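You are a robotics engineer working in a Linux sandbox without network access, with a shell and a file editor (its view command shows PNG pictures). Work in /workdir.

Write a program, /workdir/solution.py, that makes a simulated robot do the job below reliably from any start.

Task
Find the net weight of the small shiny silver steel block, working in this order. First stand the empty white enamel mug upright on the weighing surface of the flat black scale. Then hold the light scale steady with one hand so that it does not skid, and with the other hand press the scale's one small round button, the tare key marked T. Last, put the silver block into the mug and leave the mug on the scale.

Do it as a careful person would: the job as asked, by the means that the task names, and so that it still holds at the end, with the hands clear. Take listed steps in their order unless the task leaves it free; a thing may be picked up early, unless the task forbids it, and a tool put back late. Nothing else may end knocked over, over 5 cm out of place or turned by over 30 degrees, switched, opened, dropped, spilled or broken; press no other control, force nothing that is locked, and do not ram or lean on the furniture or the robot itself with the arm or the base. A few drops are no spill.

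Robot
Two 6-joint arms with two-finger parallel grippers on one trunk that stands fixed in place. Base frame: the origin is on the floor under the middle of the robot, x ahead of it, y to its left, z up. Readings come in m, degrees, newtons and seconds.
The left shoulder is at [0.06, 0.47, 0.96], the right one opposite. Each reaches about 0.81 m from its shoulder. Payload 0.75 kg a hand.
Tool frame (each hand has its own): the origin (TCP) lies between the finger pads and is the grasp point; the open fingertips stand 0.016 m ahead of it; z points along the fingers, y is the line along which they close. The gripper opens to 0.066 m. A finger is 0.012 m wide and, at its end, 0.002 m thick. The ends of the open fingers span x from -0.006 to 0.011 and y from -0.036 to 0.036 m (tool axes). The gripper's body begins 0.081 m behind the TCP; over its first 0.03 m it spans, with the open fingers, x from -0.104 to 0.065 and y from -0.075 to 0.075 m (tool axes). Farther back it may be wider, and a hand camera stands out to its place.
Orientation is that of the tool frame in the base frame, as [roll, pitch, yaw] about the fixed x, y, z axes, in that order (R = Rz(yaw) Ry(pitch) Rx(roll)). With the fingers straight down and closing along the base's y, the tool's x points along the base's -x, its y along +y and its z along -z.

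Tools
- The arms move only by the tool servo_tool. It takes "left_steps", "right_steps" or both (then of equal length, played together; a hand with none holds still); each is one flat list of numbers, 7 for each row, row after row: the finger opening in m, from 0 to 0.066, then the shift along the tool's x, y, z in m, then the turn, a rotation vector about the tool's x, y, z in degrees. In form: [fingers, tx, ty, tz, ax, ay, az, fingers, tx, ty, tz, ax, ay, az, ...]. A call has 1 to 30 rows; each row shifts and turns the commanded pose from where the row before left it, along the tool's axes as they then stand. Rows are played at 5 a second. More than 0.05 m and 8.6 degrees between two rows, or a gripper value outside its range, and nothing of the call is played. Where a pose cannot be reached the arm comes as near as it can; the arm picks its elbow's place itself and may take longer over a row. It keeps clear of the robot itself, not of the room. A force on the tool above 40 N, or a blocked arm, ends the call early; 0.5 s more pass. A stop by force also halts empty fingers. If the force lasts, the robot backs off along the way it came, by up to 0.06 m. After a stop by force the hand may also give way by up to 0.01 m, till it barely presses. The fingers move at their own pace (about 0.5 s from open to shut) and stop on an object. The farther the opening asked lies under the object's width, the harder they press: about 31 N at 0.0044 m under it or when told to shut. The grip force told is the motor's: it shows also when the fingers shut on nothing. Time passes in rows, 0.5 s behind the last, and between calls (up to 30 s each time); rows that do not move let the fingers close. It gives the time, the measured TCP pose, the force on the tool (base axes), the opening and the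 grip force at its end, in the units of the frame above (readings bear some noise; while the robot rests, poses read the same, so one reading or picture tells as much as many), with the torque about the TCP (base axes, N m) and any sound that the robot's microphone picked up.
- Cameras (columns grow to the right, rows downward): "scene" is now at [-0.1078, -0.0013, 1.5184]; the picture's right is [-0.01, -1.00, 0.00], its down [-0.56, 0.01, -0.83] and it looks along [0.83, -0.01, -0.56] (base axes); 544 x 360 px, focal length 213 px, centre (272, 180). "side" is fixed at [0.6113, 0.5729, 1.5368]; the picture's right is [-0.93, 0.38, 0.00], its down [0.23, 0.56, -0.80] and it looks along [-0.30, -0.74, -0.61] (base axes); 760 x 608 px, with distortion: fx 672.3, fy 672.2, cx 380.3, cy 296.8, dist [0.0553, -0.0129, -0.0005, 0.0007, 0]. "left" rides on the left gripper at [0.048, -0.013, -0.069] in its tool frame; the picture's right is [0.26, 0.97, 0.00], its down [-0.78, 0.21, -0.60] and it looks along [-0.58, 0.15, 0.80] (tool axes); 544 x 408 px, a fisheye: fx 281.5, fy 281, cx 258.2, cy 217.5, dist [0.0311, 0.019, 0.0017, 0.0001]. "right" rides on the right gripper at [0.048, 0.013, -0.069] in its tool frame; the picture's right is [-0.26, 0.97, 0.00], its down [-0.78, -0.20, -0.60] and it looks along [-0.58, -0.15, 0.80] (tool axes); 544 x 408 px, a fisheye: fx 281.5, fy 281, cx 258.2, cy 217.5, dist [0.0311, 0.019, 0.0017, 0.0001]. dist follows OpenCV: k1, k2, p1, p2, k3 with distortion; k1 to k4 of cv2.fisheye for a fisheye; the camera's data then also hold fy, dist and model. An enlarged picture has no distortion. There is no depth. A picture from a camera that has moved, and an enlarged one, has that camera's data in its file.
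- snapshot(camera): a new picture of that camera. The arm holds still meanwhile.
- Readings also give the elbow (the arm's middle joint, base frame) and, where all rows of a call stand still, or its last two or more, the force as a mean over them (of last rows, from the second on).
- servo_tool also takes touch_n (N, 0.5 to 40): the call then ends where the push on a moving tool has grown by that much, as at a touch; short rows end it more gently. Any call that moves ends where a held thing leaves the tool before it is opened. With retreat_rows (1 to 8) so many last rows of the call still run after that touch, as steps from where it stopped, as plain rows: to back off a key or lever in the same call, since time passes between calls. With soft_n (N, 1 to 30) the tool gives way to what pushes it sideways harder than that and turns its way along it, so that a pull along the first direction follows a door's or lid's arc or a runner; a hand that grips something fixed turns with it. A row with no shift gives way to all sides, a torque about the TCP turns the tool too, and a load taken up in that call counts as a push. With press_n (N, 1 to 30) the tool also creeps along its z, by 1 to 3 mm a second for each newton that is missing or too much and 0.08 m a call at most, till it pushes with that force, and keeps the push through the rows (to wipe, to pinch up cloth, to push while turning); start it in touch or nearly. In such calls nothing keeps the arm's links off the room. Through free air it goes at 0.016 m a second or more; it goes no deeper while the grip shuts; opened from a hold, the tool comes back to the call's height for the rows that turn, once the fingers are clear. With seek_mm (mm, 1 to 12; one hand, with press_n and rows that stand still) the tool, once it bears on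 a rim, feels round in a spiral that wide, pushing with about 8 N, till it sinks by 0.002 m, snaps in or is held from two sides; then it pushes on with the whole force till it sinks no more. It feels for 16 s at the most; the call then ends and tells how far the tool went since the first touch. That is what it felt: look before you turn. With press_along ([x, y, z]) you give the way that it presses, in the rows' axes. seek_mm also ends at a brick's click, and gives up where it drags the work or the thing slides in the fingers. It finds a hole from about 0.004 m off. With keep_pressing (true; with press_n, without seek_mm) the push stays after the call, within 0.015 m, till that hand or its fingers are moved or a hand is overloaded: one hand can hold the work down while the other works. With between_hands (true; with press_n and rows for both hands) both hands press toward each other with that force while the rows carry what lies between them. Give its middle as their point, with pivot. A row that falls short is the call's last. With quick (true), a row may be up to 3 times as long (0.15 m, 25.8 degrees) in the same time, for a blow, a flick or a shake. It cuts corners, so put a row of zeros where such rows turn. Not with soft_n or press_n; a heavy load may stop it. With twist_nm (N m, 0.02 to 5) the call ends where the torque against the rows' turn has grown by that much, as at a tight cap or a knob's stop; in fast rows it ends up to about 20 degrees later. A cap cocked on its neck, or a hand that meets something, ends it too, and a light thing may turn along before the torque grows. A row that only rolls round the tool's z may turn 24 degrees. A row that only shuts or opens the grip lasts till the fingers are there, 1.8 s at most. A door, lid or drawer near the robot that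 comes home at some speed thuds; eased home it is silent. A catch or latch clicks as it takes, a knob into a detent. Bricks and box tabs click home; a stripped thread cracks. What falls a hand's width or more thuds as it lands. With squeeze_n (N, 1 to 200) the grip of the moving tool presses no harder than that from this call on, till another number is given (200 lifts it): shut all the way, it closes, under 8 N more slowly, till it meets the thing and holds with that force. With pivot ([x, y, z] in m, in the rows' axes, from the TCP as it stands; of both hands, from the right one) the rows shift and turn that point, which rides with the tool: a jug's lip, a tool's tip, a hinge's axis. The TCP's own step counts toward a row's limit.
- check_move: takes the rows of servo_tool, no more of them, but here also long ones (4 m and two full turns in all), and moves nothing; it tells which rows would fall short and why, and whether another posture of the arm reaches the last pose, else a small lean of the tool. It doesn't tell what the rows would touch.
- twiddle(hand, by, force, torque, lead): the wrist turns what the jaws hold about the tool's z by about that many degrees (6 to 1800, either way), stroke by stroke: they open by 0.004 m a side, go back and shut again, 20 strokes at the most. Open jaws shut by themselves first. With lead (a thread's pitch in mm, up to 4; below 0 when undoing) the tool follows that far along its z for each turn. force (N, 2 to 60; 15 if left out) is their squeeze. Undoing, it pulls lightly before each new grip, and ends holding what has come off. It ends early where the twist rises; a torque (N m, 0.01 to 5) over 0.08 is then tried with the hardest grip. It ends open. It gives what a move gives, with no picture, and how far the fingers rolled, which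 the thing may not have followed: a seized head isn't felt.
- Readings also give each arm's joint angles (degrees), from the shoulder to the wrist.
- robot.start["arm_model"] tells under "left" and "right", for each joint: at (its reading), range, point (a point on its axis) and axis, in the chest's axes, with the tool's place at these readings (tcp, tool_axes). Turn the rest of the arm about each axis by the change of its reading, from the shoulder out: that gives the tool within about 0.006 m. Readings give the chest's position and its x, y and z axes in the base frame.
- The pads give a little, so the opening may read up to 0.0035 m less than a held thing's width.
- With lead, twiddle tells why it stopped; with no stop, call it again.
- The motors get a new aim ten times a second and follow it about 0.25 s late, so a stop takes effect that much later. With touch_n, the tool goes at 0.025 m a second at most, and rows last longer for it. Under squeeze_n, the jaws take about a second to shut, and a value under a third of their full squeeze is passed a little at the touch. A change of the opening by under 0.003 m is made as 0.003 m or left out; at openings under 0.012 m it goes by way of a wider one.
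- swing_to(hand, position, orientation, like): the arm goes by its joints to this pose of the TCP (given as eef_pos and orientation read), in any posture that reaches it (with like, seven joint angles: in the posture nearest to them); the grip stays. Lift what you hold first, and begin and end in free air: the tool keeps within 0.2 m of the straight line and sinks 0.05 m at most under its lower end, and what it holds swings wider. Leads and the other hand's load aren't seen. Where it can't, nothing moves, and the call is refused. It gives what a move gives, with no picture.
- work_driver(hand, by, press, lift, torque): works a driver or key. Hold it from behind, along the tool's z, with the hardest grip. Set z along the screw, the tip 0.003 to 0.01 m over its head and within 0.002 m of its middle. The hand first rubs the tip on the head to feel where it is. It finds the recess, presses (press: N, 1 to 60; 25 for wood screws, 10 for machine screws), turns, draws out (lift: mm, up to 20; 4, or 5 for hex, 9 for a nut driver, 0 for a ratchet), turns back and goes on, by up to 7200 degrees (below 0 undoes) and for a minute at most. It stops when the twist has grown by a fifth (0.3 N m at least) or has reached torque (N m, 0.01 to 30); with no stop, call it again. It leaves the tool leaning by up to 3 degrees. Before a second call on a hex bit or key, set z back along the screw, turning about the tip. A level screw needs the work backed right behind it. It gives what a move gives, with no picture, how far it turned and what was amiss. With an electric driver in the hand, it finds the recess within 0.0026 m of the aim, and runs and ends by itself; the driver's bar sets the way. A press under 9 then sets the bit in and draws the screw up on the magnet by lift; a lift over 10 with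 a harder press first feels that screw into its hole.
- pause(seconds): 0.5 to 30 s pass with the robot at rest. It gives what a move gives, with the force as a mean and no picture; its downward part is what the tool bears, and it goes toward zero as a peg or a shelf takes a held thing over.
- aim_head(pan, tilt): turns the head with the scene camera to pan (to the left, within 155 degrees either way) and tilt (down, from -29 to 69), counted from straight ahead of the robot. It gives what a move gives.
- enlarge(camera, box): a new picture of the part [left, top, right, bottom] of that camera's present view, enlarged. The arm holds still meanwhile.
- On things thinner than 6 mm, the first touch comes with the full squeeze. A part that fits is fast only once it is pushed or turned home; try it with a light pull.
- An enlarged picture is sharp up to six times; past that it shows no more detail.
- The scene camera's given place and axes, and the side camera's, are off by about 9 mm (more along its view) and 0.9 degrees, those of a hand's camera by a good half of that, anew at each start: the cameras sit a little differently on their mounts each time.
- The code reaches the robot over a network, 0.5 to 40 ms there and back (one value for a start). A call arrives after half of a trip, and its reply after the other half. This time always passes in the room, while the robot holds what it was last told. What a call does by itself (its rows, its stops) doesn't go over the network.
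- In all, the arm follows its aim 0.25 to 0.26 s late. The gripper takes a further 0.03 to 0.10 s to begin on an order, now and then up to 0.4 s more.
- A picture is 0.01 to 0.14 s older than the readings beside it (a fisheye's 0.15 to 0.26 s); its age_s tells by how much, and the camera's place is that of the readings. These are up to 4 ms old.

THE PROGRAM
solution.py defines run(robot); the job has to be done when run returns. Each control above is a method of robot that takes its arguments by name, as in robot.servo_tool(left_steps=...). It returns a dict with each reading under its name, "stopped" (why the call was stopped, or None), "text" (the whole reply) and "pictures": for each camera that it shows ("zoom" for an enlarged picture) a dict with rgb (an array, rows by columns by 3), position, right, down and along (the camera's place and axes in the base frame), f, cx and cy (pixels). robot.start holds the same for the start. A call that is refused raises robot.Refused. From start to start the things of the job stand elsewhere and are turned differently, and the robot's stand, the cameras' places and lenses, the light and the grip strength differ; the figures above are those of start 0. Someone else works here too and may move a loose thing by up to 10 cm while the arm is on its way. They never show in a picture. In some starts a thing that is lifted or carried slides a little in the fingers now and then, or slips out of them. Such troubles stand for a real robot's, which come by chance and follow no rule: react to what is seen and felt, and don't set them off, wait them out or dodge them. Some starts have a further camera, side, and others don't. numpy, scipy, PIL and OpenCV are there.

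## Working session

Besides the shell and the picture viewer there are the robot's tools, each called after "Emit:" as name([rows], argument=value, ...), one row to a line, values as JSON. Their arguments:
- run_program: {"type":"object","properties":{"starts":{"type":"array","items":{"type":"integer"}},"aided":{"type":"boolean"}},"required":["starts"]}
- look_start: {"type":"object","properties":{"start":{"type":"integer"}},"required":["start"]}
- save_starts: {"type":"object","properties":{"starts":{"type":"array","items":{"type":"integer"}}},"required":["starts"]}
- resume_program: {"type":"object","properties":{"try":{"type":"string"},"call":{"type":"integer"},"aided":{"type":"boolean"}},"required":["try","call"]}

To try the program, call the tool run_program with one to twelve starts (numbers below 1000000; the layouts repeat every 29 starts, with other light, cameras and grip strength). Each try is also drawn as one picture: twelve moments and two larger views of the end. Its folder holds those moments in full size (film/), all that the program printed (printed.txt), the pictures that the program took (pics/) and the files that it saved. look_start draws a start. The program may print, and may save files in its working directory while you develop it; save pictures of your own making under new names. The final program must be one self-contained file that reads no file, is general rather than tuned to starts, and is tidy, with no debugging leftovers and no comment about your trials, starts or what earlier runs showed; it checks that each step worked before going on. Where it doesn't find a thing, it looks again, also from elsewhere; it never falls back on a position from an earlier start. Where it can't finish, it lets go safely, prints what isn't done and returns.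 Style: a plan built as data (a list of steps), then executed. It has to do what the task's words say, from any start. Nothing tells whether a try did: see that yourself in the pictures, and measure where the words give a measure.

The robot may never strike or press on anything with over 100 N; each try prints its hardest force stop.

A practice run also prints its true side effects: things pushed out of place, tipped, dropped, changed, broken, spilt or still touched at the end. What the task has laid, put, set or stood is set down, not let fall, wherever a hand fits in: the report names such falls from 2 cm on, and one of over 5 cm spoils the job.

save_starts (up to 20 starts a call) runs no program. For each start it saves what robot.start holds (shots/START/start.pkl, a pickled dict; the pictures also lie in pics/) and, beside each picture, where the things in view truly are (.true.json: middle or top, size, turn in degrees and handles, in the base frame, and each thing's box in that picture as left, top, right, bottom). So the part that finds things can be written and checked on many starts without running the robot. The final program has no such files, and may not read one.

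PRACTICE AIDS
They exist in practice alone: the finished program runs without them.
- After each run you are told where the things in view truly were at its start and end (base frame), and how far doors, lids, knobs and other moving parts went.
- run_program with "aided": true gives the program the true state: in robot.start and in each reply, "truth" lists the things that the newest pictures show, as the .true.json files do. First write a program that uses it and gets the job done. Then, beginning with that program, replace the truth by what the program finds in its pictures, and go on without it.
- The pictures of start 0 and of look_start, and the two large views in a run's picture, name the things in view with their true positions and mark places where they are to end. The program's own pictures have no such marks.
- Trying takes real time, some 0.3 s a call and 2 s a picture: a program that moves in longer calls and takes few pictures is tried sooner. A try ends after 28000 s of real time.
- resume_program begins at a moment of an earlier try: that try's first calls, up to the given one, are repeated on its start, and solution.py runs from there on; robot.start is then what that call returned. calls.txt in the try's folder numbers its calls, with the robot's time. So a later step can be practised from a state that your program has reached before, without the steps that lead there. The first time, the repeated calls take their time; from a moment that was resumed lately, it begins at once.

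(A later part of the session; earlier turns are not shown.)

```bash
cd /workdir && sed -n 1120,1661p solution.py
```

```text
            cost += 10 * (1 - gain) + 5 * ramp(room, 0.008, 0) + 5 * ramp(rest.clutter_gap(outline).min(), 0.01, -0.005)
            choice = bench.cheapest(arm, scale * poses, cost, 0.0)
            if choice.cost < best.cost:
                start = poses[choice.index]
                gap = bench.distances((scale * start)(finger_points(0.0, 40).reshape(-1, 3)))["scale"].min()
                best = Push(choice.cost, start, way + gap * inward)
    return best


# --------------------------------------------------------------------------------------------- job

HEAD_AIMS = ((5, 46), (-20, 50), (30, 50))
SEARCH_SPOTS = BENCH_Z * UP + [[0.42, 0.1, 0], [0.6, 0.15, 0], [0.45, 0.3, 0], [0.42, -0.12, 0], [0.58, -0.12, 0]]
SCALE_HOVER = 0.12
LIGHT_SQUEEZE = 2
FAIR_SIGHT = 35  # so many points of the mug's rim rule out a chance match

Load = namedtuple("Load", "name arm move origin")
# A hand's look; its spot counts from the scale, as the cameras disagree about where things are.
Look = namedtuple("Look", "spot camera seen")


class Job:
    """The steps of the job, and the looking and handling that they are made of."""

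    def __init__(self, robot):
        self.robot, self.bench = robot, Bench()
        self.arms = [Arm(robot, side) for side in SHOULDERS]
        self.head_aim = self.overview = self.load = self.awkward = self.net_weight = None
        self.head_error, self.surveyed, self.looks, self.unreadable_from = Pose(), {}, [], []
        self.scale_checked = self.tared = self.block_lifted = self.block_released = False

    # Looking with the head.

    def turn_head(self, aim):
        if aim != self.head_aim:
            self.robot.aim_head(pan=aim[0], tilt=aim[1])
            self.head_aim, self.overview = aim, self.robot.snapshot(camera="scene")["pictures"]["scene"]

    def head_view(self, points):
        """An enlarged picture from the head that takes in the points."""
        pixels = View(self.overview, self.head_error * camera_of(self.overview)).project(points)
        full = np.array(self.overview["rgb"].shape[1::-1])
        half = full / 2 * np.clip((np.ptp(pixels, axis=0) / full).max(), 1 / 6, 1)
        middle = np.clip((pixels.min(axis=0) + pixels.max(axis=0)) / 2, half, full - half)
        box = np.concatenate([middle - half, middle + half]).tolist()
        picture = self.robot.enlarge(camera="scene", box=box)["pictures"]["zoom"]
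        return View(picture, self.head_error * camera_of(picture))

    def survey(self):
        """Finds the scale, the mug, the clutter and the block afresh, with the arms out of the way."""
        self.stand_back()
        self.head_error, self.surveyed = Pose(), {}
        for aim in HEAD_AIMS:
            self.turn_head(aim)
            view = self.head_view(WORK_MIDDLE + box_points([-0.2, -0.36, 0], [0.27, 0.36, 0]))
            if self.find_scale(view, WORK_MIDDLE, WORK_SPAN):
                self.head_error = view.camera * camera_of(view.lens).inverse()
                self.surveyed["scale"] = self.bench.poses["scale"].p
                break
        else:
            self.search("scale", self.find_scale)
        if not self.find_mug(view, WORK_MIDDLE, WORK_SPAN):
            self.search("mug", self.find_mug)
        elif self.surveyed:
            self.surveyed["mug"] = self.bench.poses["mug"].p
        self.bench.map_clutter(self.bench.masked(view, "scale", "mug"))
        self.find_block_on_bench(view, WORK_MIDDLE, WORK_SPAN)

    def find_scale(self, view, middle, span):
        """Also sets the view's camera right by the scale lying level."""
        found = locate(view, SCALE, middle + UP * SCALE_SIZE[2], span, rise=0.015, lean=0.01)
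        if found:
            seen = self.bench.right_way_round(view, found.pose)
            self.bench.poses["scale"] = level([*seen.p[:2], BENCH_Z + SCALE_SIZE[2]], seen.yaw)
            view.camera = self.bench.poses["scale"] * seen.inverse() * view.camera
        return bool(found)

    def find_mug(self, view, middle, span):
        """Seeks the mug on the scale, then on the bench, and then leaning near where it last was."""
        bench, known = self.bench, self.bench.poses.get("mug")
        upright = (locate(view, MUG, np.array([*middle[:2], ground + MUG_HEIGHT]), span, allowed=allowed)
                   for ground, allowed in ((bench.z + SCALE_SIZE[2], bench.on_scale), (bench.z, None)))
        leaning = (relocate(view, MUG, pose, 0.005, 0.03) for pose in (leaning_mugs(known.p, bench.z) if known else ()))
        for found in chain(upright, leaning):
            if found and found.count >= FAIR_SIGHT:
                free = fit(view, MUG.edges, found.pose, [0.02, 0.02, 0.005, 0.15, 0.15, 0.02], (4, 3, 3)).pose
                bench.poses["mug"] = with_handle(view, free if free.leans else Pose(found.pose.p), known)
                return True
        return False

    def find_block(self, view, middle, span):
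        return self.find_block_on_bench(view, middle, span) or self.find_block_on_scale(view)

    def find_block_on_bench(self, view, middle, span):
        bench = self.bench

        def allowed(places):
            return ~bench.on_scale(places) & (bench.clutter_gap(places) > 0.015)

        rest = bench.masked(view, "mug", "scale")
        return self.match_block(rest, DULL_BLOCKS, [*middle[:2], bench.z], span, allowed)

    def find_block_on_scale(self, view):
        scale, rest = self.bench.poses["scale"], self.bench.masked(view, "mug")
        rest.hide(scale(SCALE.edges[1].points))
        return self.match_block(rest, BRIGHT_BLOCKS, scale.p, (0.13, 0.13), self.bench.on_scale)

    def find_block_in_mug(self, view):
        floor = self.bench.poses["mug"].p - MUG_DEPTH * UP
        return self.match_block(view, BRIGHT_BLOCKS, floor, (0.03, 0.03), lambda places: apart(places, floor) < 0.026)

    def match_block(self, view, kinds, ground, span, allowed):
        """Seeks the block flat or on a side; a place that a hand has looked at in vain comes last."""
        def grey(places):
            return allowed(places) & (np.abs(view.at("warm", places)) < 0.16)

        self.bench.poses.pop("block", None)
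        best = np.inf
        for kind in kinds:
            found = locate(view, kind, ground + UP * kind.size[2], span, allowed=grey)
            if found and found.share > 0.8 and not self.is_phantom(found.pose.p):
                doubt = len(self.poor_places(found.pose.p)) - found.share
                if doubt < best:
                    best, self.bench.kinds["block"] = doubt, kind
                    self.bench.poses["block"] = level(found.pose.p, found.pose.yaw)
        return best < np.inf

    def check_stayed(self, name):
        """Looks past the arms and the load whether someone has moved a thing since the survey."""
        if name in self.surveyed:
            view = self.head_view(self.surveyed[name] + 0.2 * CORNERS)
            outlines = [points for arm in self.arms if not arm.parked for points in arm.shape(arm.pose, arm.width)]
            for points in outlines + self.load_outlines():
                view.hide(points + self.surveyed["scale"] - self.bench.poses["scale"].p)
            self.check_place(view, name, self.surveyed[name])

    def check_place(self, view, name, known):
        found = locate(view, self.bench.kinds[name], known, (0.11, 0.11))
        if found and found.count >= FAIR_SIGHT and apart(found.pose.p, known) > 0.022:
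            raise Setback(f"the {name} has been moved")

    def weigh(self):
        """The grams that the display shows to the head or else to a hand; None if neither can read it."""
        bench, display = self.bench, self.bench.poses["scale"](SCALE_DISPLAY)
        arm = self.nearest_arm(display)

        def read(view):
            return read_display(bench.masked(view, "mug"), bench.poses["scale"]) if view else None

        grams = read(self.head_view(display + box_points(-0.04, [0.04] * 3)))
        for _ in range(3):
            if grams is not None or not self.look_from_above(arm, display, 0.17, self.unreadable_from):
                break
            grams = read(self.measure(arm, "scale"))
            if grams is None:
                self.unreadable_from.append(arm.camera.p)
        return grams

    # Looking with a hand.

    def looks_at(self, target):
        return [look for look in self.looks if apart(self.bench.poses["scale"].p + look.spot, target) < 0.025]

    def poor_places(self, target):
        """The places from which a camera has looked at this spot in vain."""
        return [look.camera for look in self.looks_at(target) if not look.seen]

    def is_phantom(self, target):
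        """A hand has looked at this spot thrice, and never seen anything there."""
        return len(self.looks_at(target)) == len(self.poor_places(target)) >= 3

    def look_from_above(self, arm, target, distance, shunned=()):
        """Brings the hand's camera over the target; tells whether the arm reaches a place for that."""
        pose = plan_view(self.bench, arm, target, distance, shunned)
        if pose:
            arm.travel(pose, WIDE)
        return bool(pose)

    def views_over(self, spots):
        for spot in spots:
            arm = self.nearest_arm(spot)
            self.stand_back(but=arm)
            if self.look_from_above(arm, spot, 0.25):
                yield arm.view(), spot

    def search(self, name, find):
        """Looks for a thing from above, spot by spot."""
        if not any(find(view, spot, (0.16, 0.16)) for view, spot in self.views_over(SEARCH_SPOTS)):
            raise Setback(f"the {name} was not found")

    def measure(self, arm, name):
        """Measures the scale, if it shows, and the named thing with the hand's camera; returns the view or None."""
        view, other = arm.view(), self.other(arm)
        outlines = [] if other.parked else map(other.pose, (*finger_points(other.width), HAND_BODIES[other.side]))
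        for points in (*outlines, *self.load_outlines()):
            view.hide(points)
        scale_seen = self.measure_scale(arm, view, name == "scale")
        seen = scale_seen if name == "scale" else self.measure_thing(view, name, scale_seen)
        self.looks.append(Look(self.bench.poses[name].p - self.bench.poses["scale"].p, arm.camera.p, seen))
        return view if seen else None

    def measure_thing(self, view, name, scale_seen):
        bench = self.bench
        known, kind, rise = bench.poses[name], bench.kinds[name], 0.004
        if scale_seen and not known.leans:
            known = level([*known.p[:2], bench.ground(known.p) + kind.size[2]], known.yaw)
            rise = 0.001 + 0.01 * apart(known.p, bench.poses["scale"].p)
        found = relocate(view, kind, known, rise, 0.003)
        if found:
            bench.poses[name] = Pose(found.pose.p, known.R) if name == "mug" else level(found.pose.p, found.pose.yaw)
        return bool(found)

    def measure_scale(self, arm, view, needed):
        """The scale lies level, so a good sight of it also tells how the hand truly leans."""
        bench, known = self.bench, self.bench.poses["scale"]
        clear = bench.masked(view, "mug")
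        bench.hide_overhang(clear)
        found = relocate(clear, SCALE, known, 0.004, arm.lean_doubt())
        if found and found.count > 0.55 * len(SCALE.edges[0].points):
            found = fit(clear, SCALE.edges, bench.right_way_round(clear, found.pose), [0.02] * 3 + [0.1] * 3, (5, 3, 3))
            arm.learn_lean(found, found.pose.yaw + np.sin(2 * (known.yaw - found.pose.yaw)) / 2)
            found = found._replace(pose=arm.camera * view.camera.inverse() * found.pose)
            view.camera = clear.camera = arm.camera
        elif not (found and needed):
            return False
        spread = [0.01, 0.01, 0.004, 0.001, 0.001, 0.02]
        scale = fit(clear, SCALE.edges, level(found.pose.p, found.pose.yaw), spread, (8, 5, 3)).pose
        bench.shift(scale.p - known.p)
        bench.poses["scale"] = level(scale.p, scale.yaw)
        return True

    def inspect(self, arm, name):
        place = self.bench.poses[name].p
        if not self.look_from_above(arm, place, 0.22 if name == "scale" else 0.17, self.poor_places(place)):
            raise Setback(f"the {arm.side} hand can't get a view of the {name}")
        view = self.measure(arm, name)
        if not view:
            raise Setback(f"the {name} is not where it was")
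        if name == "mug":
            self.bench.poses["mug"] = with_handle(view, self.bench.poses["mug"], self.bench.poses["mug"])

    def close_in(self, arm, name, relative, hover=HOVER):
        """Hovers near a pose that is given in a thing's frame, and returns that pose as measured from there."""
        arm.travel(backed_off(self.bench.poses[name] * relative, hover), None if self.load else WIDE)
        return self.measure_goal(arm, name, relative)

    def close_in_on_scale(self, arm, relative):
        """Looks first from above the mug's height, then from as low as the camera's sight is not grazing."""
        goal = self.close_in(arm, "scale", relative, SCALE_HOVER)
        hover = HOVER + max(0.115 - backed_off(relative, HOVER)(arm.mount.pose.p)[2], 0)
        if hover < SCALE_HOVER - 0.025:
            arm.nudge(backed_off(goal, hover), pace=0.02)
            goal = self.measure_goal(arm, "scale", relative)
        return goal

    def measure_goal(self, arm, name, relative):
        """If the thing was missed from here before and yet found in the same spot, the earlier measure stands."""
        known = self.bench.poses[name]
        blind = any(apart(place, arm.camera.p) < 0.025 for place in self.poor_places(known.p))
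        view = self.measure(arm, name)
        if not (view or blind):
            raise Setback(f"the {name} is not where it was")
        goal, mug = self.bench.poses[name] * relative, self.bench.poses["mug"].p
        if apart(goal.p, known(relative.p)) > 0.025:
            raise Setback(f"the {name} has been moved")
        if name == "scale" and view and angle_between(unit(view.camera.p - mug), UP) < 70 * DEG:
            self.check_place(view, "mug", mug)
        if name != "mug":
            self.check_stayed("mug")
        return goal

    # Handling.

    def pick(self, name, move):
        arm = move.arm
        goal = self.close_in(arm, name, move.grip)
        arm.grip(move.opening)
        if arm.approach(goal) > 0.005:
            raise Setback(f"the fingers met something on their way to the {name}")
        arm.grip(0)
        self.load = Load(name, arm, move, goal)
        self.check_load(slack=0.0045)
        self.load = Load(name, arm, move._replace(width=arm.width), goal)

    def check_load(self, slack=0.002):
        """A thing that tilts in the fingers, or leaves them, lets them shut farther."""
        name, arm, move, _ = self.load
        if not -slack < arm.width - move.width < 0.008:
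            raise Setback(f"the {name} is not well in the fingers")

    def load_outlines(self):
        if not self.load:
            return []
        name, arm, move, _ = self.load
        size = self.bench.kinds[name].size
        return [(arm.pose * move.grip.inverse())(box_points(-size / [2, 2, 1] - 0.004, size * [0.5, 0.5, 0] + 0.004))]

    def low_way(self, start, goal):
        """Stations that take the load from start to above the goal, a little higher than the scale."""
        name, arm, move, _ = self.load
        height = self.bench.z + 0.045 + self.bench.kinds[name].size[2]
        start, end = (pose.shifted(UP * (height - pose(move.grip.inverse().p)[2])) for pose in (start, goal))
        return [start, *arm.between(start, end, 0.02)[::-4][::-1]]

    def deliver(self):
        """Takes the load to its goal and stands it there."""
        name, arm, move, origin = self.load
        goal = self.bench.poses["scale"] * move.goal
        for station in self.low_way(origin, goal):
            arm.nudge(station, pace=0.02)
            self.check_load()
        self.check_stayed("scale")
        self.set_down(goal)
        self.bench.poses[name] = goal * move.grip.inverse()

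    def put_back(self):
        """Stands the load where it came from; the mug, which may hang askew, is kept low on the way."""
        name, arm, _, origin = self.load
        if apart(arm.pose.p, origin.p) > 0.015:
            if name == "mug":
                for station in self.low_way(arm.pose, origin):
                    arm.nudge(station, pace=0.02)
            else:
                arm.travel(backed_off(origin, 0.02), pace=0.02)
        self.set_down(origin)
        self.block_lifted = self.block_lifted and name != "block"

    def set_down(self, goal):
        arm = self.load.arm
        arm.approach(goal.shifted(-0.002 * UP), stages=(0.025, 0.015, 0))
        self.load = None
        arm.let_go()

    def choose_arm(self, name, plan, destination, bearable):
        """The arm that is to move a thing. If that is hard for both, one first brings it within the other's reach."""
        move = min((plan(self.bench, arm) for arm in self.arms), key=lambda m: m.cost)
        taker = self.nearest_arm(destination)
        giver = self.other(taker)
        cost = np.inf if name == self.awkward else move.cost
        if cost < bearable or plan_hand_over(self.bench, giver, name, taker).cost + bearable / 3 >= cost:
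            return move.arm if move.cost < np.inf else taker
        self.stand_back(but=giver)
        self.inspect(giver, "scale")
        self.inspect(giver, name)
        self.pick(name, feasible(plan_hand_over(self.bench, giver, name, taker), f"the {name} is out of reach"))
        self.deliver()
        return taker

    def fetch(self, name, plan, destination, bearable):
        """Picks a thing up by the grip that the plan for its way needs."""
        arm = self.choose_arm(name, plan, destination, bearable)
        self.stand_back(but=arm)
        self.inspect(arm, "scale")
        self.inspect(arm, name)
        move = plan(self.bench, arm)
        self.awkward = name if move.cost >= (np.inf if self.awkward == name else LAST_RESORT) else None
        if self.awkward:
            raise Setback(f"the {name} can't be brought to its place")
        self.pick(name, move)

    def other(self, arm):
        return self.arms[arm is self.arms[0]]

    def nearest_arm(self, place):
        return min(self.arms, key=lambda arm: apart(arm.shoulder, place))

    def stand_back(self, but=None):
        """Lets go of everything, with what is still held put back where it came from, and parks the arms."""
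        if self.load and self.load.arm.width > 0.0005:
            self.put_back()
        elif self.load and self.load.name == "mug":
            self.bench.poses["mug"] = self.load.arm.pose * self.load.move.grip.inverse()
        self.load = None
        for arm in self.arms:
            if arm is not but:
                if arm.squeeze != FULL_SQUEEZE or arm.width > arm.opening + 0.002:
                    arm.let_go()
                arm.park()

    # The steps.

    def scale_in_reach(self):
        return self.scale_checked or max(way_into_reach(self.bench, arm)[0] for arm in self.arms) < -0.012

    def bring_scale(self):
        """Pushes the scale a little way over if it is too far for one of the hands."""
        bench = self.bench
        arm = self.nearest_arm(bench.poses["scale"].p)
        self.inspect(arm, "scale")
        if way_into_reach(bench, self.other(arm))[0] > 0:
            push = plan_push(bench, arm, self.other(arm))
            if push.cost < np.inf:
                start = self.close_in_on_scale(arm, push.start)
                arm.grip(0)
                arm.approach(start)
                self.scale_checked = True
                for part in (0.3, 0.55, 0.8, 1, 0.6):
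                    arm.nudge(start.shifted(part * bench.poses["scale"].R @ push.way), pace=0.005)
        self.scale_checked = True

    def mug_stands(self):
        off = self.bench.poses["scale"].inverse()(self.bench.poses["mug"].p) - SCALE_PAN
        return np.abs(off[:2]).max() < 0.028

    def stand_mug(self):
        self.fetch("mug", plan_mug_to_pan, self.bench.poses["scale"](SCALE_PAN), bearable=4)
        self.tared = self.tared and self.block_lifted
        self.deliver()

    def is_tared(self):
        return self.tared

    def tare(self):
        """Each hand errs in its own way, so each goes by the place where it has itself seen the scale."""
        bench, places = self.bench, {}
        near = self.nearest_arm(bench.poses["scale"].p)
        for arm in (self.other(near), near):
            self.stand_back(but=arm)
            self.inspect(arm, "scale")
            places[arm] = bench.poses["scale"].p
        plan = min((plan_tare(bench, arm, self.other(arm)) for arm in self.arms), key=lambda p: p.cost)
        self.scale_checked = plan.cost < np.inf
        holder, presser = feasible(plan, "the two hands can't both reach the scale").holder, plan.presser
        self.stand_back(but=holder)
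        bench.shift(places[holder] - bench.poses["scale"].p)
        self.begin_hold(plan)
        bench.shift(places[presser] - bench.poses["scale"].p)
        key = self.close_in_on_scale(presser, plan.press)
        presser.grip(0)
        if presser.approach(key.shifted(0.01 * UP), stages=(0.018, 0.005, 0)) > 0.005:
            raise Setback("the hand met something on its way to the key")
        if plan.pinched:
            holder.grip(0, LIGHT_SQUEEZE)
        self.check_hold(plan)
        clicked = presser.press(key, 0.02, until_click=True)
        presser.nudge(key.shifted(0.015 * UP))
        self.check_hold(plan)
        if plan.pinched:
            holder.grip(WIDE)
        presser.park()
        self.survey()
        grams = self.weigh()
        self.tared = clicked if grams is None else abs(grams) <= 1
        if not self.tared:
            raise Setback(f"the display shows {grams} g" if clicked else "the key did not click")

    def begin_hold(self, plan):
        """Presses the fingertips on the scale's margin, or sets the open fingers astride its corner."""
        holder = plan.holder
        hold = self.close_in_on_scale(holder, plan.hold)
        if plan.pinched:
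            if holder.approach(hold) > 0.005:
                raise Setback("the fingers met something on their way to the scale's corner")
            holder.settle()
        else:
            holder.grip(0)
            if holder.approach(hold.shifted(0.005 * UP), stages=(0.02, 0.006, 0)) > 0.005:
                raise Setback("the fingers met something on their way to the scale")
            holder.press(hold, 0.009)

    def check_hold(self, plan):
        holder = plan.holder
        holder.take(self.robot.pause(seconds=0.5))
        if not (0.02 < holder.width < WIDE - 0.003 if plan.pinched else holder.bearing_on > 0.004):
            raise Setback("the fingers don't hold the scale")

    def block_is_in(self):
        """The block weighs on the scale, and it was let go in the mug or is seen there after a slip."""
        if not self.block_lifted:
            return False
        self.net_weight = self.weigh()
        return (self.net_weight is None or self.net_weight > 50) and (self.block_released or self.block_fell_in())

    def block_fell_in(self):
        """Seeks the block in the mug and on the scale around it, from other sides each time."""
        self.inspect(self.nearest_arm(self.bench.poses["mug"].p), "mug")
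        around = 0.07 * ray(np.arange(0, 360, 90) * DEG + len(self.looks)) - MUG_HEIGHT * UP
        for view, _ in self.views_over(self.bench.poses["mug"].p + [0 * UP, *around]):
            if self.find_block_in_mug(view):
                return True
            if self.find_block_on_scale(view):
                break
        return False

    def put_block(self):
        bench, self.block_released = self.bench, False
        if "block" not in bench.poses or self.poor_places(bench.poses["block"].p):
            self.inspect(self.nearest_arm(bench.poses["scale"].p), "scale")
            self.search("block", self.find_block)
        self.fetch("block", plan_block_to_mug, bench.poses["mug"].p, bearable=12)
        _, arm, move, _ = self.load
        self.block_lifted = True
        goal = self.close_in(arm, "mug", move.goal, hover=MUG_HOVER)
        self.check_load()
        if arm.approach(goal, stages=(0.055, 0.03, 0.01, 0)) > 0.015:
            raise Setback("the block did not go into the mug")
        self.check_load()
        self.load = None
        arm.grip(arm.width + RELEASE_PLAY)
        self.block_released = True
        arm.go(backed_off(arm.aim, 0.03), pace=0.01)


def feasible(plan, trouble):
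    if plan.cost == np.inf:
        raise Setback(trouble)
    return plan


Step = namedtuple("Step", "words do done tries")

PLAN = [
    Step("have the scale within reach of both hands", Job.bring_scale, Job.scale_in_reach, 3),
    Step("stand the mug on the scale", Job.stand_mug, Job.mug_stands, 9),
    Step("hold the scale and press its tare key", Job.tare, Job.is_tared, 6),
    Step("put the block into the mug", Job.put_block, Job.block_is_in, 12),
]


def run(robot):
    """Looks at the bench, takes the first step of the plan that is not done, and looks again."""
    job, tried, left = Job(robot), Counter(), PLAN
    while left and tried[left[0]] <= left[0].tries:
        try:
            job.survey()
            left = list(dropwhile(lambda step: step.done(job), PLAN))
            if left and tried[left[0]] < left[0].tries:
                left[0].do(job)
        except (Setback, robot.Refused) as trouble:
            print(f"Trying to {left[0].words}: {trouble}")
        tried.update(left[:1])
    try:
        job.stand_back()
    except (Setback, robot.Refused) as trouble:
        print(f"Standing back: {trouble}")
    if left:
        print("Not done:", "; ".join(step.words for step in left))
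    elif job.net_weight is None:
        print("Done; the display could not be read.")
    else:
        print(f"Done; the display shows a net weight of {job.net_weight} g.")
```

Emit:
run_program(starts=[1072,1073,1074,1075,1076,1077,1078,1079,1080,1081,1082,1083])

```text
start 1072: the program ran to its end; ended at 304 s after 215 calls; force stops 0; side effects: none; picture: runs/053_start1072/film.png
truly, at the start (base frame, m): enamel mug middle [0.359, -0.006, 0.94], turned -103.0 degrees; parts scale pan top [0.538, 0.29, 0.918], turned 2.0 degrees; parts scale middle [0.539, 0.272, 0.909], turned 2.0 degrees; hydraulic shop press middle [-2.18, -0.37, 0.765], turned 90.0 degrees; parts scale tare button middle [0.598, 0.188, 0.919], slid to -0.0 (shut 0.0, open 0.002); steel spacer block middle [0.333, 0.326, 0.907], turned 22.0 degrees; wire splice with sleeve middle [0.4, -0.45, 0.907], turned 100.0 degrees; tinned lug on a board middle [0.4, -0.27, 0.911], turned -90.0 degrees; tapper crank middle [0.46, -0.769, 1.151], turned to 0.0 degrees (shut 0.0, open 4320.0); solder spool middle [0.5, -0.303, 0.914], turned -90.0 degrees; dial gauge plunger middle [0.55, -0.19, 1.054], slid to -0.0 (shut 0.0, open 0.03); finishing rag middle [0.533, 0.464, 0.902], its own corners [[0.613, 0.428, 0.901], [0.609, 0.428, 0.903], [0.46, 0.431, 0.901], [0.457, 0.434, 0.901]], 55% lying open; paint shaker switch middle [0.654, 0.21, 0.929], turned to -0.0 degrees (shut 0.0, open 50.0); marker drawer middle [0.476, -0.548, 0.765], slid to 0.0 (shut 0.0, open 0.328); powder coated bracket middle [0.34, 0.65, 0.917], turned 100.0 degrees; dial gauge stand middle [0.563, -0.19, 0.995], turned -90.0 degrees
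truly, at the end (base frame, m): enamel mug middle [0.518, 0.282, 0.958], turned 134.0 degrees; parts scale pan top [0.54, 0.261, 0.918], turned 2.0 degrees; parts scale middle [0.541, 0.243, 0.909], turned 2.0 degrees; hydraulic shop press middle [-2.18, -0.37, 0.765], turned 90.0 degrees; parts scale tare button middle [0.598, 0.159, 0.919], slid to -0.0 (shut 0.0, open 0.002); steel spacer block middle [0.541, 0.267, 0.929], turned -22.0 degrees; wire splice with sleeve middle [0.4, -0.45, 0.907], turned 100.0 degrees; powder coated bracket middle [0.34, 0.65, 0.917], turned 100.0 degrees; tapper spindle middle [0.46, -0.71, 1.06], slid to 0.0 (shut 0.0, open 0.012); tinned lug on a board middle [0.4, -0.27, 0.911], turned -90.0 degrees; tapper crank middle [0.46, -0.769, 1.151], turned to 0.0 degrees (shut 0.0, open 4320.0); finishing rag middle [0.533, 0.464, 0.902], its own corners [[0.613, 0.428, 0.901], [0.609, 0.428, 0.903], [0.46, 0.431, 0.901], [0.457, 0.434, 0.901]], 55% lying open; gummed carburetor middle [0.42, 0.75, 0.926], turned 105.0 degrees; solder spool middle [0.5, -0.303, 0.914], turned -90.0 degrees; dial gauge plunger middle [0.55, -0.19, 1.054], slid to -0.0 (shut 0.0, open 0.03)
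truly, parts that move: parts scale tare button slides from 0 (shut) to 2 (open) mm: -0 at the start, -0 to 2 on the way, -0 at the end; tapper crank turns from 0 (shut) to 4320 (open) degrees: 0 at the start, 0 to 0 on the way, 0 at the end; dial gauge plunger slides from 0 (shut) to 30 (open) mm: -0 at the start, -0 to -0 on the way, -0 at the end; paint shaker switch turns from 0 (shut) to 50 (open) degrees: -0 at the start, -0 to -0 on the way, -0 at the end; marker drawer slides from 0 (shut) to 328 (open) mm: 0 at the start, 0 to 0 on the way, 0 at the end; tapper spindle slides from 0 (shut) to 12 (open) mm: 0 at the start, 0 to 0 on the way, 0 at the end; paint shaker cradle turns from -40 (shut) to 40 (open) degrees: -40 at the start, -40 to -40 on the way, -40 at the end; ultrasonic cleaner switch turns from 0 (shut) to 50 (open) degrees: -0 at the start, -0 to -0 on the way, -0 at the end
Trying to stand the mug on the scale: the left arm was stopped: stopped in row 4 (left hand): the held thing left the tool; the commanded pose is now the measured one
Done; the display shows a net weight of 140 g.

start 1073: the program ran to its end; ended at 261 s after 186 calls; force stops 0; side effects: none; picture: runs/053_start1073/film.png
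truly, at the start (base frame, m): enamel mug middle [0.449, -0.153, 0.94], turned -136.0 degrees; parts scale pan top [0.533, 0.12, 0.918], turned -103.0 degrees; parts scale middle [0.515, 0.124, 0.909], turned -103.0 degrees; hydraulic shop press middle [-2.13, -0.52, 0.765], turned 90.0 degrees; parts scale tare button middle [0.419, 0.09, 0.919], slid to -0.0 (shut 0.0, open 0.002); steel spacer block middle [0.351, 0.02, 0.907], turned -100.0 degrees; dial gauge plunger middle [0.6, -0.34, 1.054], slid to -0.0 (shut 0.0, open 0.03)
truly, at the end (base frame, m): enamel mug middle [0.549, 0.113, 0.958], turned -48.0 degrees; parts scale pan top [0.533, 0.12, 0.918], turned -103.0 degrees; parts scale middle [0.515, 0.124, 0.909], turned -103.0 degrees; hydraulic shop press middle [-2.13, -0.52, 0.765], turned 90.0 degrees; parts scale tare button middle [0.419, 0.09, 0.919], slid to -0.0 (shut 0.0, open 0.002); steel spacer block middle [0.551, 0.114, 0.943], turned 140.0 degrees; powder coated bracket middle [0.39, 0.5, 0.917], turned 100.0 degrees; tinned lug on a board middle [0.45, -0.42, 0.911], turned -90.0 degrees; gummed carburetor middle [0.47, 0.6, 0.926], turned 105.0 degrees; wire splice with sleeve middle [0.45, -0.6, 0.907], turned 100.0 degrees; dial gauge plunger middle [0.6, -0.34, 1.054], slid to -0.0 (shut 0.0, open 0.03); solder spool middle [0.55, -0.453, 0.914], turned -90.0 degrees; dial gauge stand middle [0.613, -0.34, 0.995], turned -90.0 degrees; finishing rag middle [0.583, 0.314, 0.902], its own corners [[0.663, 0.278, 0.901], [0.659, 0.278, 0.903], [0.51, 0.281, 0.901], [0.507, 0.284, 0.901]], 55% lying open
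truly, parts that move: parts scale tare button slides from 0 (shut) to 2 (open) mm: -0 at the start, -0 to 1.4 on the way, -0 at the end; dial gauge plunger slides from 0 (shut) to 30 (open) mm: -0 at the start, -0 to -0 on the way, -0 at the end; paint shaker switch turns from 0 (shut) to 50 (open) degrees: -0 at the start, -0 to -0 on the way, -0 at the end; tape drawer slides from 0 (shut) to 328 (open) mm: 0 at the start, 0 to 0 on the way, 0 at the end; paint shaker cradle turns from -40 (shut) to 40 (open) degrees: -40 at the start, -40 to -40 on the way, -40 at the end; screwdriver drawer slides from 0 (shut) to 328 (open) mm: -0 at the start, -0 to -0 on the way, -0 at the end; soldering station dial turns from 0 (shut) to 200 (open) degrees: 0 at the start, 0 to 0 on the way, 0 at the end; ultrasonic cleaner switch turns from 0 (shut) to 50 (open) degrees: -0 at the start, -0 to -0 on the way, -0 at the end
Trying to stand the mug on the scale: the mug is not where it was
Done; the display shows a net weight of 140 g.

start 1074: the program ran to its end; ended at 253 s after 170 calls; force stops 0; side effects: none; picture: runs/053_start1074/film.png
truly, at the start (base frame, m): enamel mug middle [0.344, -0.073, 0.94], turned -110.0 degrees; parts scale pan top [0.528, 0.196, 0.918], turned -25.0 degrees; parts scale middle [0.52, 0.18, 0.909], turned -25.0 degrees; parts scale tare button middle [0.534, 0.079, 0.919], slid to -0.0 (shut 0.0, open 0.002); steel spacer block middle [0.356, 0.212, 0.907], turned -150.0 degrees; wire splice with sleeve middle [0.4, -0.55, 0.907], turned 100.0 degrees; tinned lug on a board middle [0.4, -0.37, 0.911], turned -90.0 degrees; dial gauge plunger middle [0.55, -0.29, 1.054], slid to -0.0 (shut 0.0, open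 0.03); solder spool middle [0.5, -0.403, 0.914], turned -90.0 degrees; dial gauge stand middle [0.563, -0.29, 0.995], turned -90.0 degrees; finishing rag middle [0.533, 0.364, 0.902], its own corners [[0.613, 0.328, 0.901], [0.609, 0.328, 0.903], [0.46, 0.331, 0.901], [0.457, 0.334, 0.901]], 55% lying open; tapper crank middle [0.46, -0.869, 1.151], turned to 0.0 degrees (shut 0.0, open 4320.0); powder coated bracket middle [0.34, 0.55, 0.917], turned 100.0 degrees
truly, at the end (base frame, m): enamel mug middle [0.536, 0.211, 0.958], turned -25.0 degrees; parts scale pan top [0.528, 0.196, 0.918], turned -25.0 degrees; parts scale middle [0.52, 0.18, 0.909], turned -25.0 degrees; hydraulic shop press middle [-2.18, -0.47, 0.765], turned 90.0 degrees; parts scale tare button middle [0.534, 0.078, 0.919], slid to -0.0 (shut 0.0, open 0.002); steel spacer block middle [0.525, 0.214, 0.929], turned -30.0 degrees; powder coated bracket middle [0.34, 0.55, 0.917], turned 100.0 degrees; wire splice with sleeve middle [0.4, -0.55, 0.907], turned 100.0 degrees; tinned lug on a board middle [0.4, -0.37, 0.911], turned -90.0 degrees; gummed carburetor middle [0.42, 0.65, 0.926], turned 105.0 degrees; solder spool middle [0.5, -0.403, 0.914], turned -90.0 degrees; dial gauge plunger middle [0.55, -0.29, 1.054], slid to -0.0 (shut 0.0, open 0.03); finishing rag middle [0.532, 0.363, 0.902], its own corners [[0.613, 0.328, 0.901], [0.609, 0.329, 0.903], [0.452, 0.333, 0.902], [0.457, 0.331, 0.901]], 55% lying open; tapper spindle middle [0.46, -0.81, 1.06], slid to 0.0 (shut 0.0, open 0.012); dial gauge stand middle [0.563, -0.29, 0.995], turned -90.0 degrees
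truly, parts that move: parts scale tare button slides from 0 (shut) to 2 (open) mm: -0 at the start, -0 to 2 on the way, -0 at the end; dial gauge plunger slides from 0 (shut) to 30 (open) mm: -0 at the start, -0 to -0 on the way, -0 at the end; tapper crank turns from 0 (shut) to 4320 (open) degrees: 0 at the start, 0 to 0 on the way, 0 at the end; paint shaker switch turns from 0 (shut) to 50 (open) degrees: -0 at the start, -0 to -0 on the way, -0 at the end; paint shaker cradle turns from -40 (shut) to 40 (open) degrees: -40 at the start, -40 to -40 on the way, -40 at the end; ultrasonic cleaner switch turns from 0 (shut) to 50 (open) degrees: -0 at the start, -0 to -0 on the way, -0 at the end; tape drawer slides from 0 (shut) to 328 (open) mm: 0 at the start, 0 to 0 on the way, 0 at the end; screwdriver drawer slides from 0 (shut) to 328 (open) mm: -0 at the start, -0 to -0 on the way, -0 at the end
Trying to stand the mug on the scale: the mug is not where it was
Done; the display shows a net weight of 140 g.

start 1075: the program ran to its end; ended at 511 s after 400 calls; force stops 0; side effects: none; picture: runs/053_start1075/film.png
truly, at the start (base frame, m): enamel mug middle [0.33, -0.127, 0.94], turned 172.0 degrees; parts scale pan top [0.535, 0.074, 0.918], turned 7.0 degrees; parts scale middle [0.537, 0.056, 0.909], turned 7.0 degrees; parts scale tare button middle [0.603, -0.022, 0.919], slid to -0.0 (shut 0.0, open 0.002); steel spacer block middle [0.306, -0.042, 0.907], turned 83.0 degrees; powder coated bracket middle [0.34, 0.45, 0.917], turned 100.0 degrees; gummed carburetor middle [0.42, 0.55, 0.926], turned 105.0 degrees; finishing rag middle [0.533, 0.264, 0.902], its own corners [[0.613, 0.228, 0.901], [0.609, 0.228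, 0.903], [0.46, 0.231, 0.901], [0.457, 0.234, 0.901]], 55% lying open; dial gauge plunger middle [0.55, -0.39, 1.054], slid to -0.0 (shut 0.0, open 0.03); rusty coat hook middle [0.4, 0.8, 0.919], turned 110.0 degrees; ultrasonic cleaner switch middle [0.679, 0.35, 0.954], turned to -0.0 degrees (shut 0.0, open 50.0)
truly, at the end (base frame, m): enamel mug middle [0.531, 0.072, 0.958], turned -153.0 degrees; parts scale pan top [0.537, 0.073, 0.918], turned 7.0 degrees; parts scale middle [0.54, 0.055, 0.909], turned 7.0 degrees; parts scale tare button middle [0.604, -0.024, 0.919], slid to -0.0 (shut 0.0, open 0.002); steel spacer block middle [0.306, -0.042, 0.907], turned 83.0 degrees; powder coated bracket middle [0.34, 0.45, 0.917], turned 100.0 degrees; tinned lug on a board middle [0.4, -0.47, 0.911], turned -90.0 degrees; gummed carburetor middle [0.42, 0.55, 0.926], turned 105.0 degrees; dial gauge plunger middle [0.55, -0.39, 1.054], slid to -0.0 (shut 0.0, open 0.03); wire splice with sleeve middle [0.4, -0.65, 0.907], turned 100.0 degrees; solder spool middle [0.5, -0.503, 0.914], turned -90.0 degrees; dial gauge stand middle [0.563, -0.39, 0.995], turned -90.0 degrees; finishing rag middle [0.533, 0.264, 0.902], its own corners [[0.613, 0.228, 0.901], [0.609, 0.228, 0.903], [0.46, 0.231, 0.901], [0.457, 0.234, 0.901]], 55% lying open; rusty coat hook middle [0.4, 0.8, 0.919], turned 110.0 degrees
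truly, parts that move: parts scale tare button slides from 0 (shut) to 2 (open) mm: -0 at the start, -0 to -0 on the way, -0 at the end; dial gauge plunger slides from 0 (shut) to 30 (open) mm: -0 at the start, -0 to -0 on the way, -0 at the end; ultrasonic cleaner switch turns from 0 (shut) to 50 (open) degrees: -0 at the start, -0 to -0 on the way, -0 at the end; paint shaker switch turns from 0 (shut) to 50 (open) degrees: -0 at the start, -0 to -0 on the way, -0 at the end; paint shaker cradle turns from -40 (shut) to 40 (open) degrees: -40 at the start, -40 to -40 on the way, -40 at the end; tape drawer slides from 0 (shut) to 328 (open) mm: 0 at the start, 0 to 0 on the way, 0 at the end; screwdriver drawer slides from 0 (shut) to 328 (open) mm: -0 at the start, -0 to -0 on the way, -0 at the end; soldering station dial turns from 0 (shut) to 200 (open) degrees: 0 at the start, 0 to 0 on the way, 0 at the end
Trying to hold the scale and press its tare key: the mug has been moved
Trying to hold the scale and press its tare key: the key did not click
Trying to hold the scale and press its tare key: the mug has been moved
Trying to hold the scale and press its tare key: the key did not click
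Trying to hold the scale and press its tare key: the right arm was stopped: stopped in row 3 (left hand): the held thing left the tool; the commanded pose is now the measured one
Trying to hold the scale and press its tare key: the key did not click
Not done: hold the scale and press its tare key; put the block into the mug

start 1076: the program ran to its end; ended at 279 s after 191 calls; force stops 0; side effects: none; picture: runs/053_start1076/film.png
truly, at the start (base frame, m): enamel mug middle [0.408, -0.115, 0.94], turned 177.0 degrees; parts scale pan top [0.493, 0.07, 0.918], turned 134.0 degrees; parts scale middle [0.506, 0.082, 0.909], turned 134.0 degrees; hydraulic shop press middle [-2.18, -0.571, 0.765], turned 90.0 degrees; parts scale tare button middle [0.529, 0.182, 0.919], slid to -0.0 (shut 0.0, open 0.002); steel spacer block middle [0.332, -0.003, 0.907], turned 16.0 degrees; finishing rag middle [0.533, 0.264, 0.902], its own corners [[0.613, 0.229, 0.901], [0.609, 0.229, 0.903], [0.46, 0.231, 0.901], [0.457, 0.234, 0.901]], 55% lying open; dial gauge plunger middle [0.55, -0.39, 1.054], slid to -0.0 (shut 0.0, open 0.03); powder coated bracket middle [0.34, 0.45, 0.917], turned 100.0 degrees
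truly, at the end (base frame, m): enamel mug middle [0.491, 0.063, 0.958], turned -152.0 degrees; parts scale pan top [0.494, 0.07, 0.918], turned 135.0 degrees; parts scale middle [0.507, 0.083, 0.909], turned 135.0 degrees; hydraulic shop press middle [-2.18, -0.571, 0.765], turned 90.0 degrees; parts scale tare button middle [0.529, 0.182, 0.919], slid to -0.0 (shut 0.0, open 0.002); steel spacer block middle [0.515, 0.059, 0.942], turned 124.0 degrees; powder coated bracket middle [0.34, 0.45, 0.917], turned 100.0 degrees; tinned lug on a board middle [0.4, -0.47, 0.911], turned -90.0 degrees; gummed carburetor middle [0.42, 0.55, 0.926], turned 105.0 degrees; dial gauge plunger middle [0.55, -0.39, 1.054], slid to -0.0 (shut 0.0, open 0.03); wire splice with sleeve middle [0.4, -0.65, 0.907], turned 100.0 degrees; solder spool middle [0.5, -0.502, 0.914], turned -90.0 degrees; dial gauge stand middle [0.563, -0.39, 0.995], turned -90.0 degrees; finishing rag middle [0.533, 0.264, 0.902], its own corners [[0.613, 0.229, 0.901], [0.609, 0.229, 0.903], [0.46, 0.231, 0.901], [0.457, 0.234, 0.901]], 55% lying open; rusty coat hook middle [0.4, 0.8, 0.919], turned 110.0 degrees
truly, parts that move: parts scale tare button slides from 0 (shut) to 2 (open) mm: -0 at the start, -0 to 2 on the way, -0 at the end; dial gauge plunger slides from 0 (shut) to 30 (open) mm: -0 at the start, -0 to -0 on the way, -0 at the end; paint shaker switch turns from 0 (shut) to 50 (open) degrees: -0 at the start, -0 to -0 on the way, -0 at the end; tape drawer slides from 0 (shut) to 328 (open) mm: 0 at the start, 0 to 0 on the way, 0 at the end; paint shaker cradle turns from -40 (shut) to 40 (open) degrees: -40 at the start, -40 to -40 on the way, -40 at the end; screwdriver drawer slides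 from 0 (shut) to 328 (open) mm: 0 at the start, 0 to 0 on the way, 0 at the end; soldering station dial turns from 0 (shut) to 200 (open) degrees: 0 at the start, 0 to 0 on the way, 0 at the end; ultrasonic cleaner switch turns from 0 (shut) to 50 (open) degrees: -0 at the start, -0 to -0 on the way, -0 at the end
Done; the display shows a net weight of 140 g.

start 1077: the program ran to its end; ended at 241 s after 170 calls; force stops 0; side effects: none; picture: runs/053_start1077/film.png
truly, at the start (base frame, m): enamel mug middle [0.407, -0.09, 0.94], turned 138.0 degrees; parts scale pan top [0.472, 0.112, 0.918], turned -173.0 degrees; parts scale middle [0.47, 0.13, 0.909], turned -173.0 degrees; hydraulic shop press middle [-2.18, -0.52, 0.765], turned 90.0 degrees; parts scale tare button middle [0.405, 0.209, 0.919], slid to -0.0 (shut 0.0, open 0.002); steel spacer block middle [0.339, 0.158, 0.907], turned 97.0 degrees; tinned lug on a board middle [0.4, -0.42, 0.911], turned -90.0 degrees; wire splice with sleeve middle [0.4, -0.6, 0.907], turned 100.0 degrees; dial gauge plunger middle [0.55, -0.34, 1.054], slid to -0.0 (shut 0.0, open 0.03); solder spool middle [0.5, -0.453, 0.914], turned -90.0 degrees; dial gauge stand middle [0.563, -0.34, 0.995], turned -90.0 degrees; finishing rag middle [0.533, 0.314, 0.902], its own corners [[0.613, 0.278, 0.901], [0.609, 0.278, 0.903], [0.46, 0.281, 0.901], [0.457, 0.284, 0.901]], 55% lying open; powder coated bracket middle [0.34, 0.5, 0.917], turned 100.0 degrees; tapper spindle middle [0.46, -0.86, 1.06], slid to 0.0 (shut 0.0, open 0.012); paint shaker switch middle [0.654, 0.06, 0.929], turned to -0.0 degrees (shut 0.0, open 50.0); tape drawer middle [0.476, 0.252, 0.765], slid to 0.0 (shut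 0.0, open 0.328)
truly, at the end (base frame, m): enamel mug middle [0.466, 0.11, 0.958], turned -145.0 degrees; parts scale pan top [0.472, 0.112, 0.918], turned -173.0 degrees; parts scale middle [0.47, 0.13, 0.909], turned -173.0 degrees; hydraulic shop press middle [-2.18, -0.52, 0.765], turned 90.0 degrees; parts scale tare button middle [0.405, 0.209, 0.919], slid to -0.0 (shut 0.0, open 0.002); steel spacer block middle [0.493, 0.116, 0.929], turned -98.0 degrees; powder coated bracket middle [0.34, 0.5, 0.917], turned 100.0 degrees; tinned lug on a board middle [0.4, -0.42, 0.911], turned -90.0 degrees; gummed carburetor middle [0.42, 0.6, 0.926], turned 105.0 degrees; wire splice with sleeve middle [0.4, -0.6, 0.907], turned 100.0 degrees; dial gauge plunger middle [0.55, -0.34, 1.054], slid to -0.0 (shut 0.0, open 0.03); solder spool middle [0.5, -0.453, 0.914], turned -90.0 degrees; dial gauge stand middle [0.563, -0.34, 0.995], turned -90.0 degrees; finishing rag middle [0.533, 0.314, 0.902], its own corners [[0.613, 0.278, 0.901], [0.609, 0.278, 0.903], [0.46, 0.281, 0.901], [0.457, 0.284, 0.901]], 55% lying open
truly, parts that move: parts scale tare button slides from 0 (shut) to 2 (open) mm: -0 at the start, -0 to 1.5 on the way, -0 at the end; dial gauge plunger slides from 0 (shut) to 30 (open) mm: -0 at the start, -0 to -0 on the way, -0 at the end; tapper spindle slides from 0 (shut) to 12 (open) mm: 0 at the start, 0 to 0 on the way, 0 at the end; paint shaker switch turns from 0 (shut) to 50 (open) degrees: -0 at the start, -0 to -0 on the way, -0 at the end; tape drawer slides from 0 (shut) to 328 (open) mm: 0 at the start, 0 to 0 on the way, 0 at the end; paint shaker cradle turns from -40 (shut) to 40 (open) degrees: -40 at the start, -40 to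 -40 on the way, -40 at the end; screwdriver drawer slides from 0 (shut) to 328 (open) mm: -0 at the start, -0 to -0 on the way, -0 at the end; soldering station dial turns from 0 (shut) to 200 (open) degrees: 0 at the start, 0 to 0 on the way, 0 at the end
Done; the display shows a net weight of 140 g.

start 1078: the program ran to its end; ended at 239 s after 181 calls; force stops 0; side effects: none; picture: runs/053_start1078/film.png
truly, at the start (base frame, m): enamel mug middle [0.436, 0.097, 0.94], turned 95.0 degrees; parts scale pan top [0.549, 0.311, 0.918], turned -3.0 degrees; parts scale middle [0.548, 0.293, 0.909], turned -3.0 degrees; parts scale tare button middle [0.598, 0.204, 0.919], slid to -0.0 (shut 0.0, open 0.002); steel spacer block middle [0.311, 0.262, 0.907], turned 94.0 degrees; wire splice with sleeve middle [0.4, -0.45, 0.907], turned 100.0 degrees; tapper spindle middle [0.46, -0.71, 1.06], slid to 0.0 (shut 0.0, open 0.012); tinned lug on a board middle [0.4, -0.27, 0.911], turned -90.0 degrees; tapper crank middle [0.46, -0.769, 1.151], turned to 0.0 degrees (shut 0.0, open 4320.0); solder spool middle [0.5, -0.303, 0.914], turned -90.0 degrees; dial gauge plunger middle [0.55, -0.19, 1.054], slid to -0.0 (shut 0.0, open 0.03); finishing rag middle [0.533, 0.464, 0.902], its own corners [[0.613, 0.428, 0.901], [0.609, 0.428, 0.903], [0.46, 0.431, 0.901], [0.457, 0.434, 0.901]], 55% lying open; paint shaker switch middle [0.654, 0.21, 0.929], turned to -0.0 degrees (shut 0.0, open 50.0); marker drawer middle [0.476, -0.548, 0.765], slid to 0.0 (shut 0.0, open 0.328); powder coated bracket middle [0.34, 0.65, 0.917], turned 100.0 degrees; dial gauge stand middle [0.563, -0.19, 0.995], turned -90.0 degrees
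truly, at the end (base frame, m): enamel mug middle [0.465, 0.323, 0.958], turned 88.0 degrees; parts scale pan top [0.475, 0.298, 0.918], turned -4.0 degrees; parts scale middle [0.473, 0.28, 0.909], turned -4.0 degrees; parts scale tare button middle [0.522, 0.191, 0.919], slid to -0.0 (shut 0.0, open 0.002); steel spacer block middle [0.471, 0.308, 0.929], turned 83.0 degrees; wire splice with sleeve middle [0.4, -0.45, 0.907], turned 100.0 degrees; powder coated bracket middle [0.34, 0.65, 0.917], turned 100.0 degrees; tapper spindle middle [0.46, -0.71, 1.06], slid to 0.0 (shut 0.0, open 0.012); tinned lug on a board middle [0.4, -0.27, 0.911], turned -90.0 degrees; tapper crank middle [0.46, -0.769, 1.151], turned to 0.0 degrees (shut 0.0, open 4320.0); finishing rag middle [0.532, 0.463, 0.902], its own corners [[0.613, 0.428, 0.901], [0.609, 0.429, 0.903], [0.452, 0.433, 0.902], [0.457, 0.431, 0.901]], 55% lying open; gummed carburetor middle [0.42, 0.75, 0.926], turned 105.0 degrees; solder spool middle [0.5, -0.303, 0.914], turned -90.0 degrees; dial gauge plunger middle [0.55, -0.19, 1.054], slid to -0.0 (shut 0.0, open 0.03)
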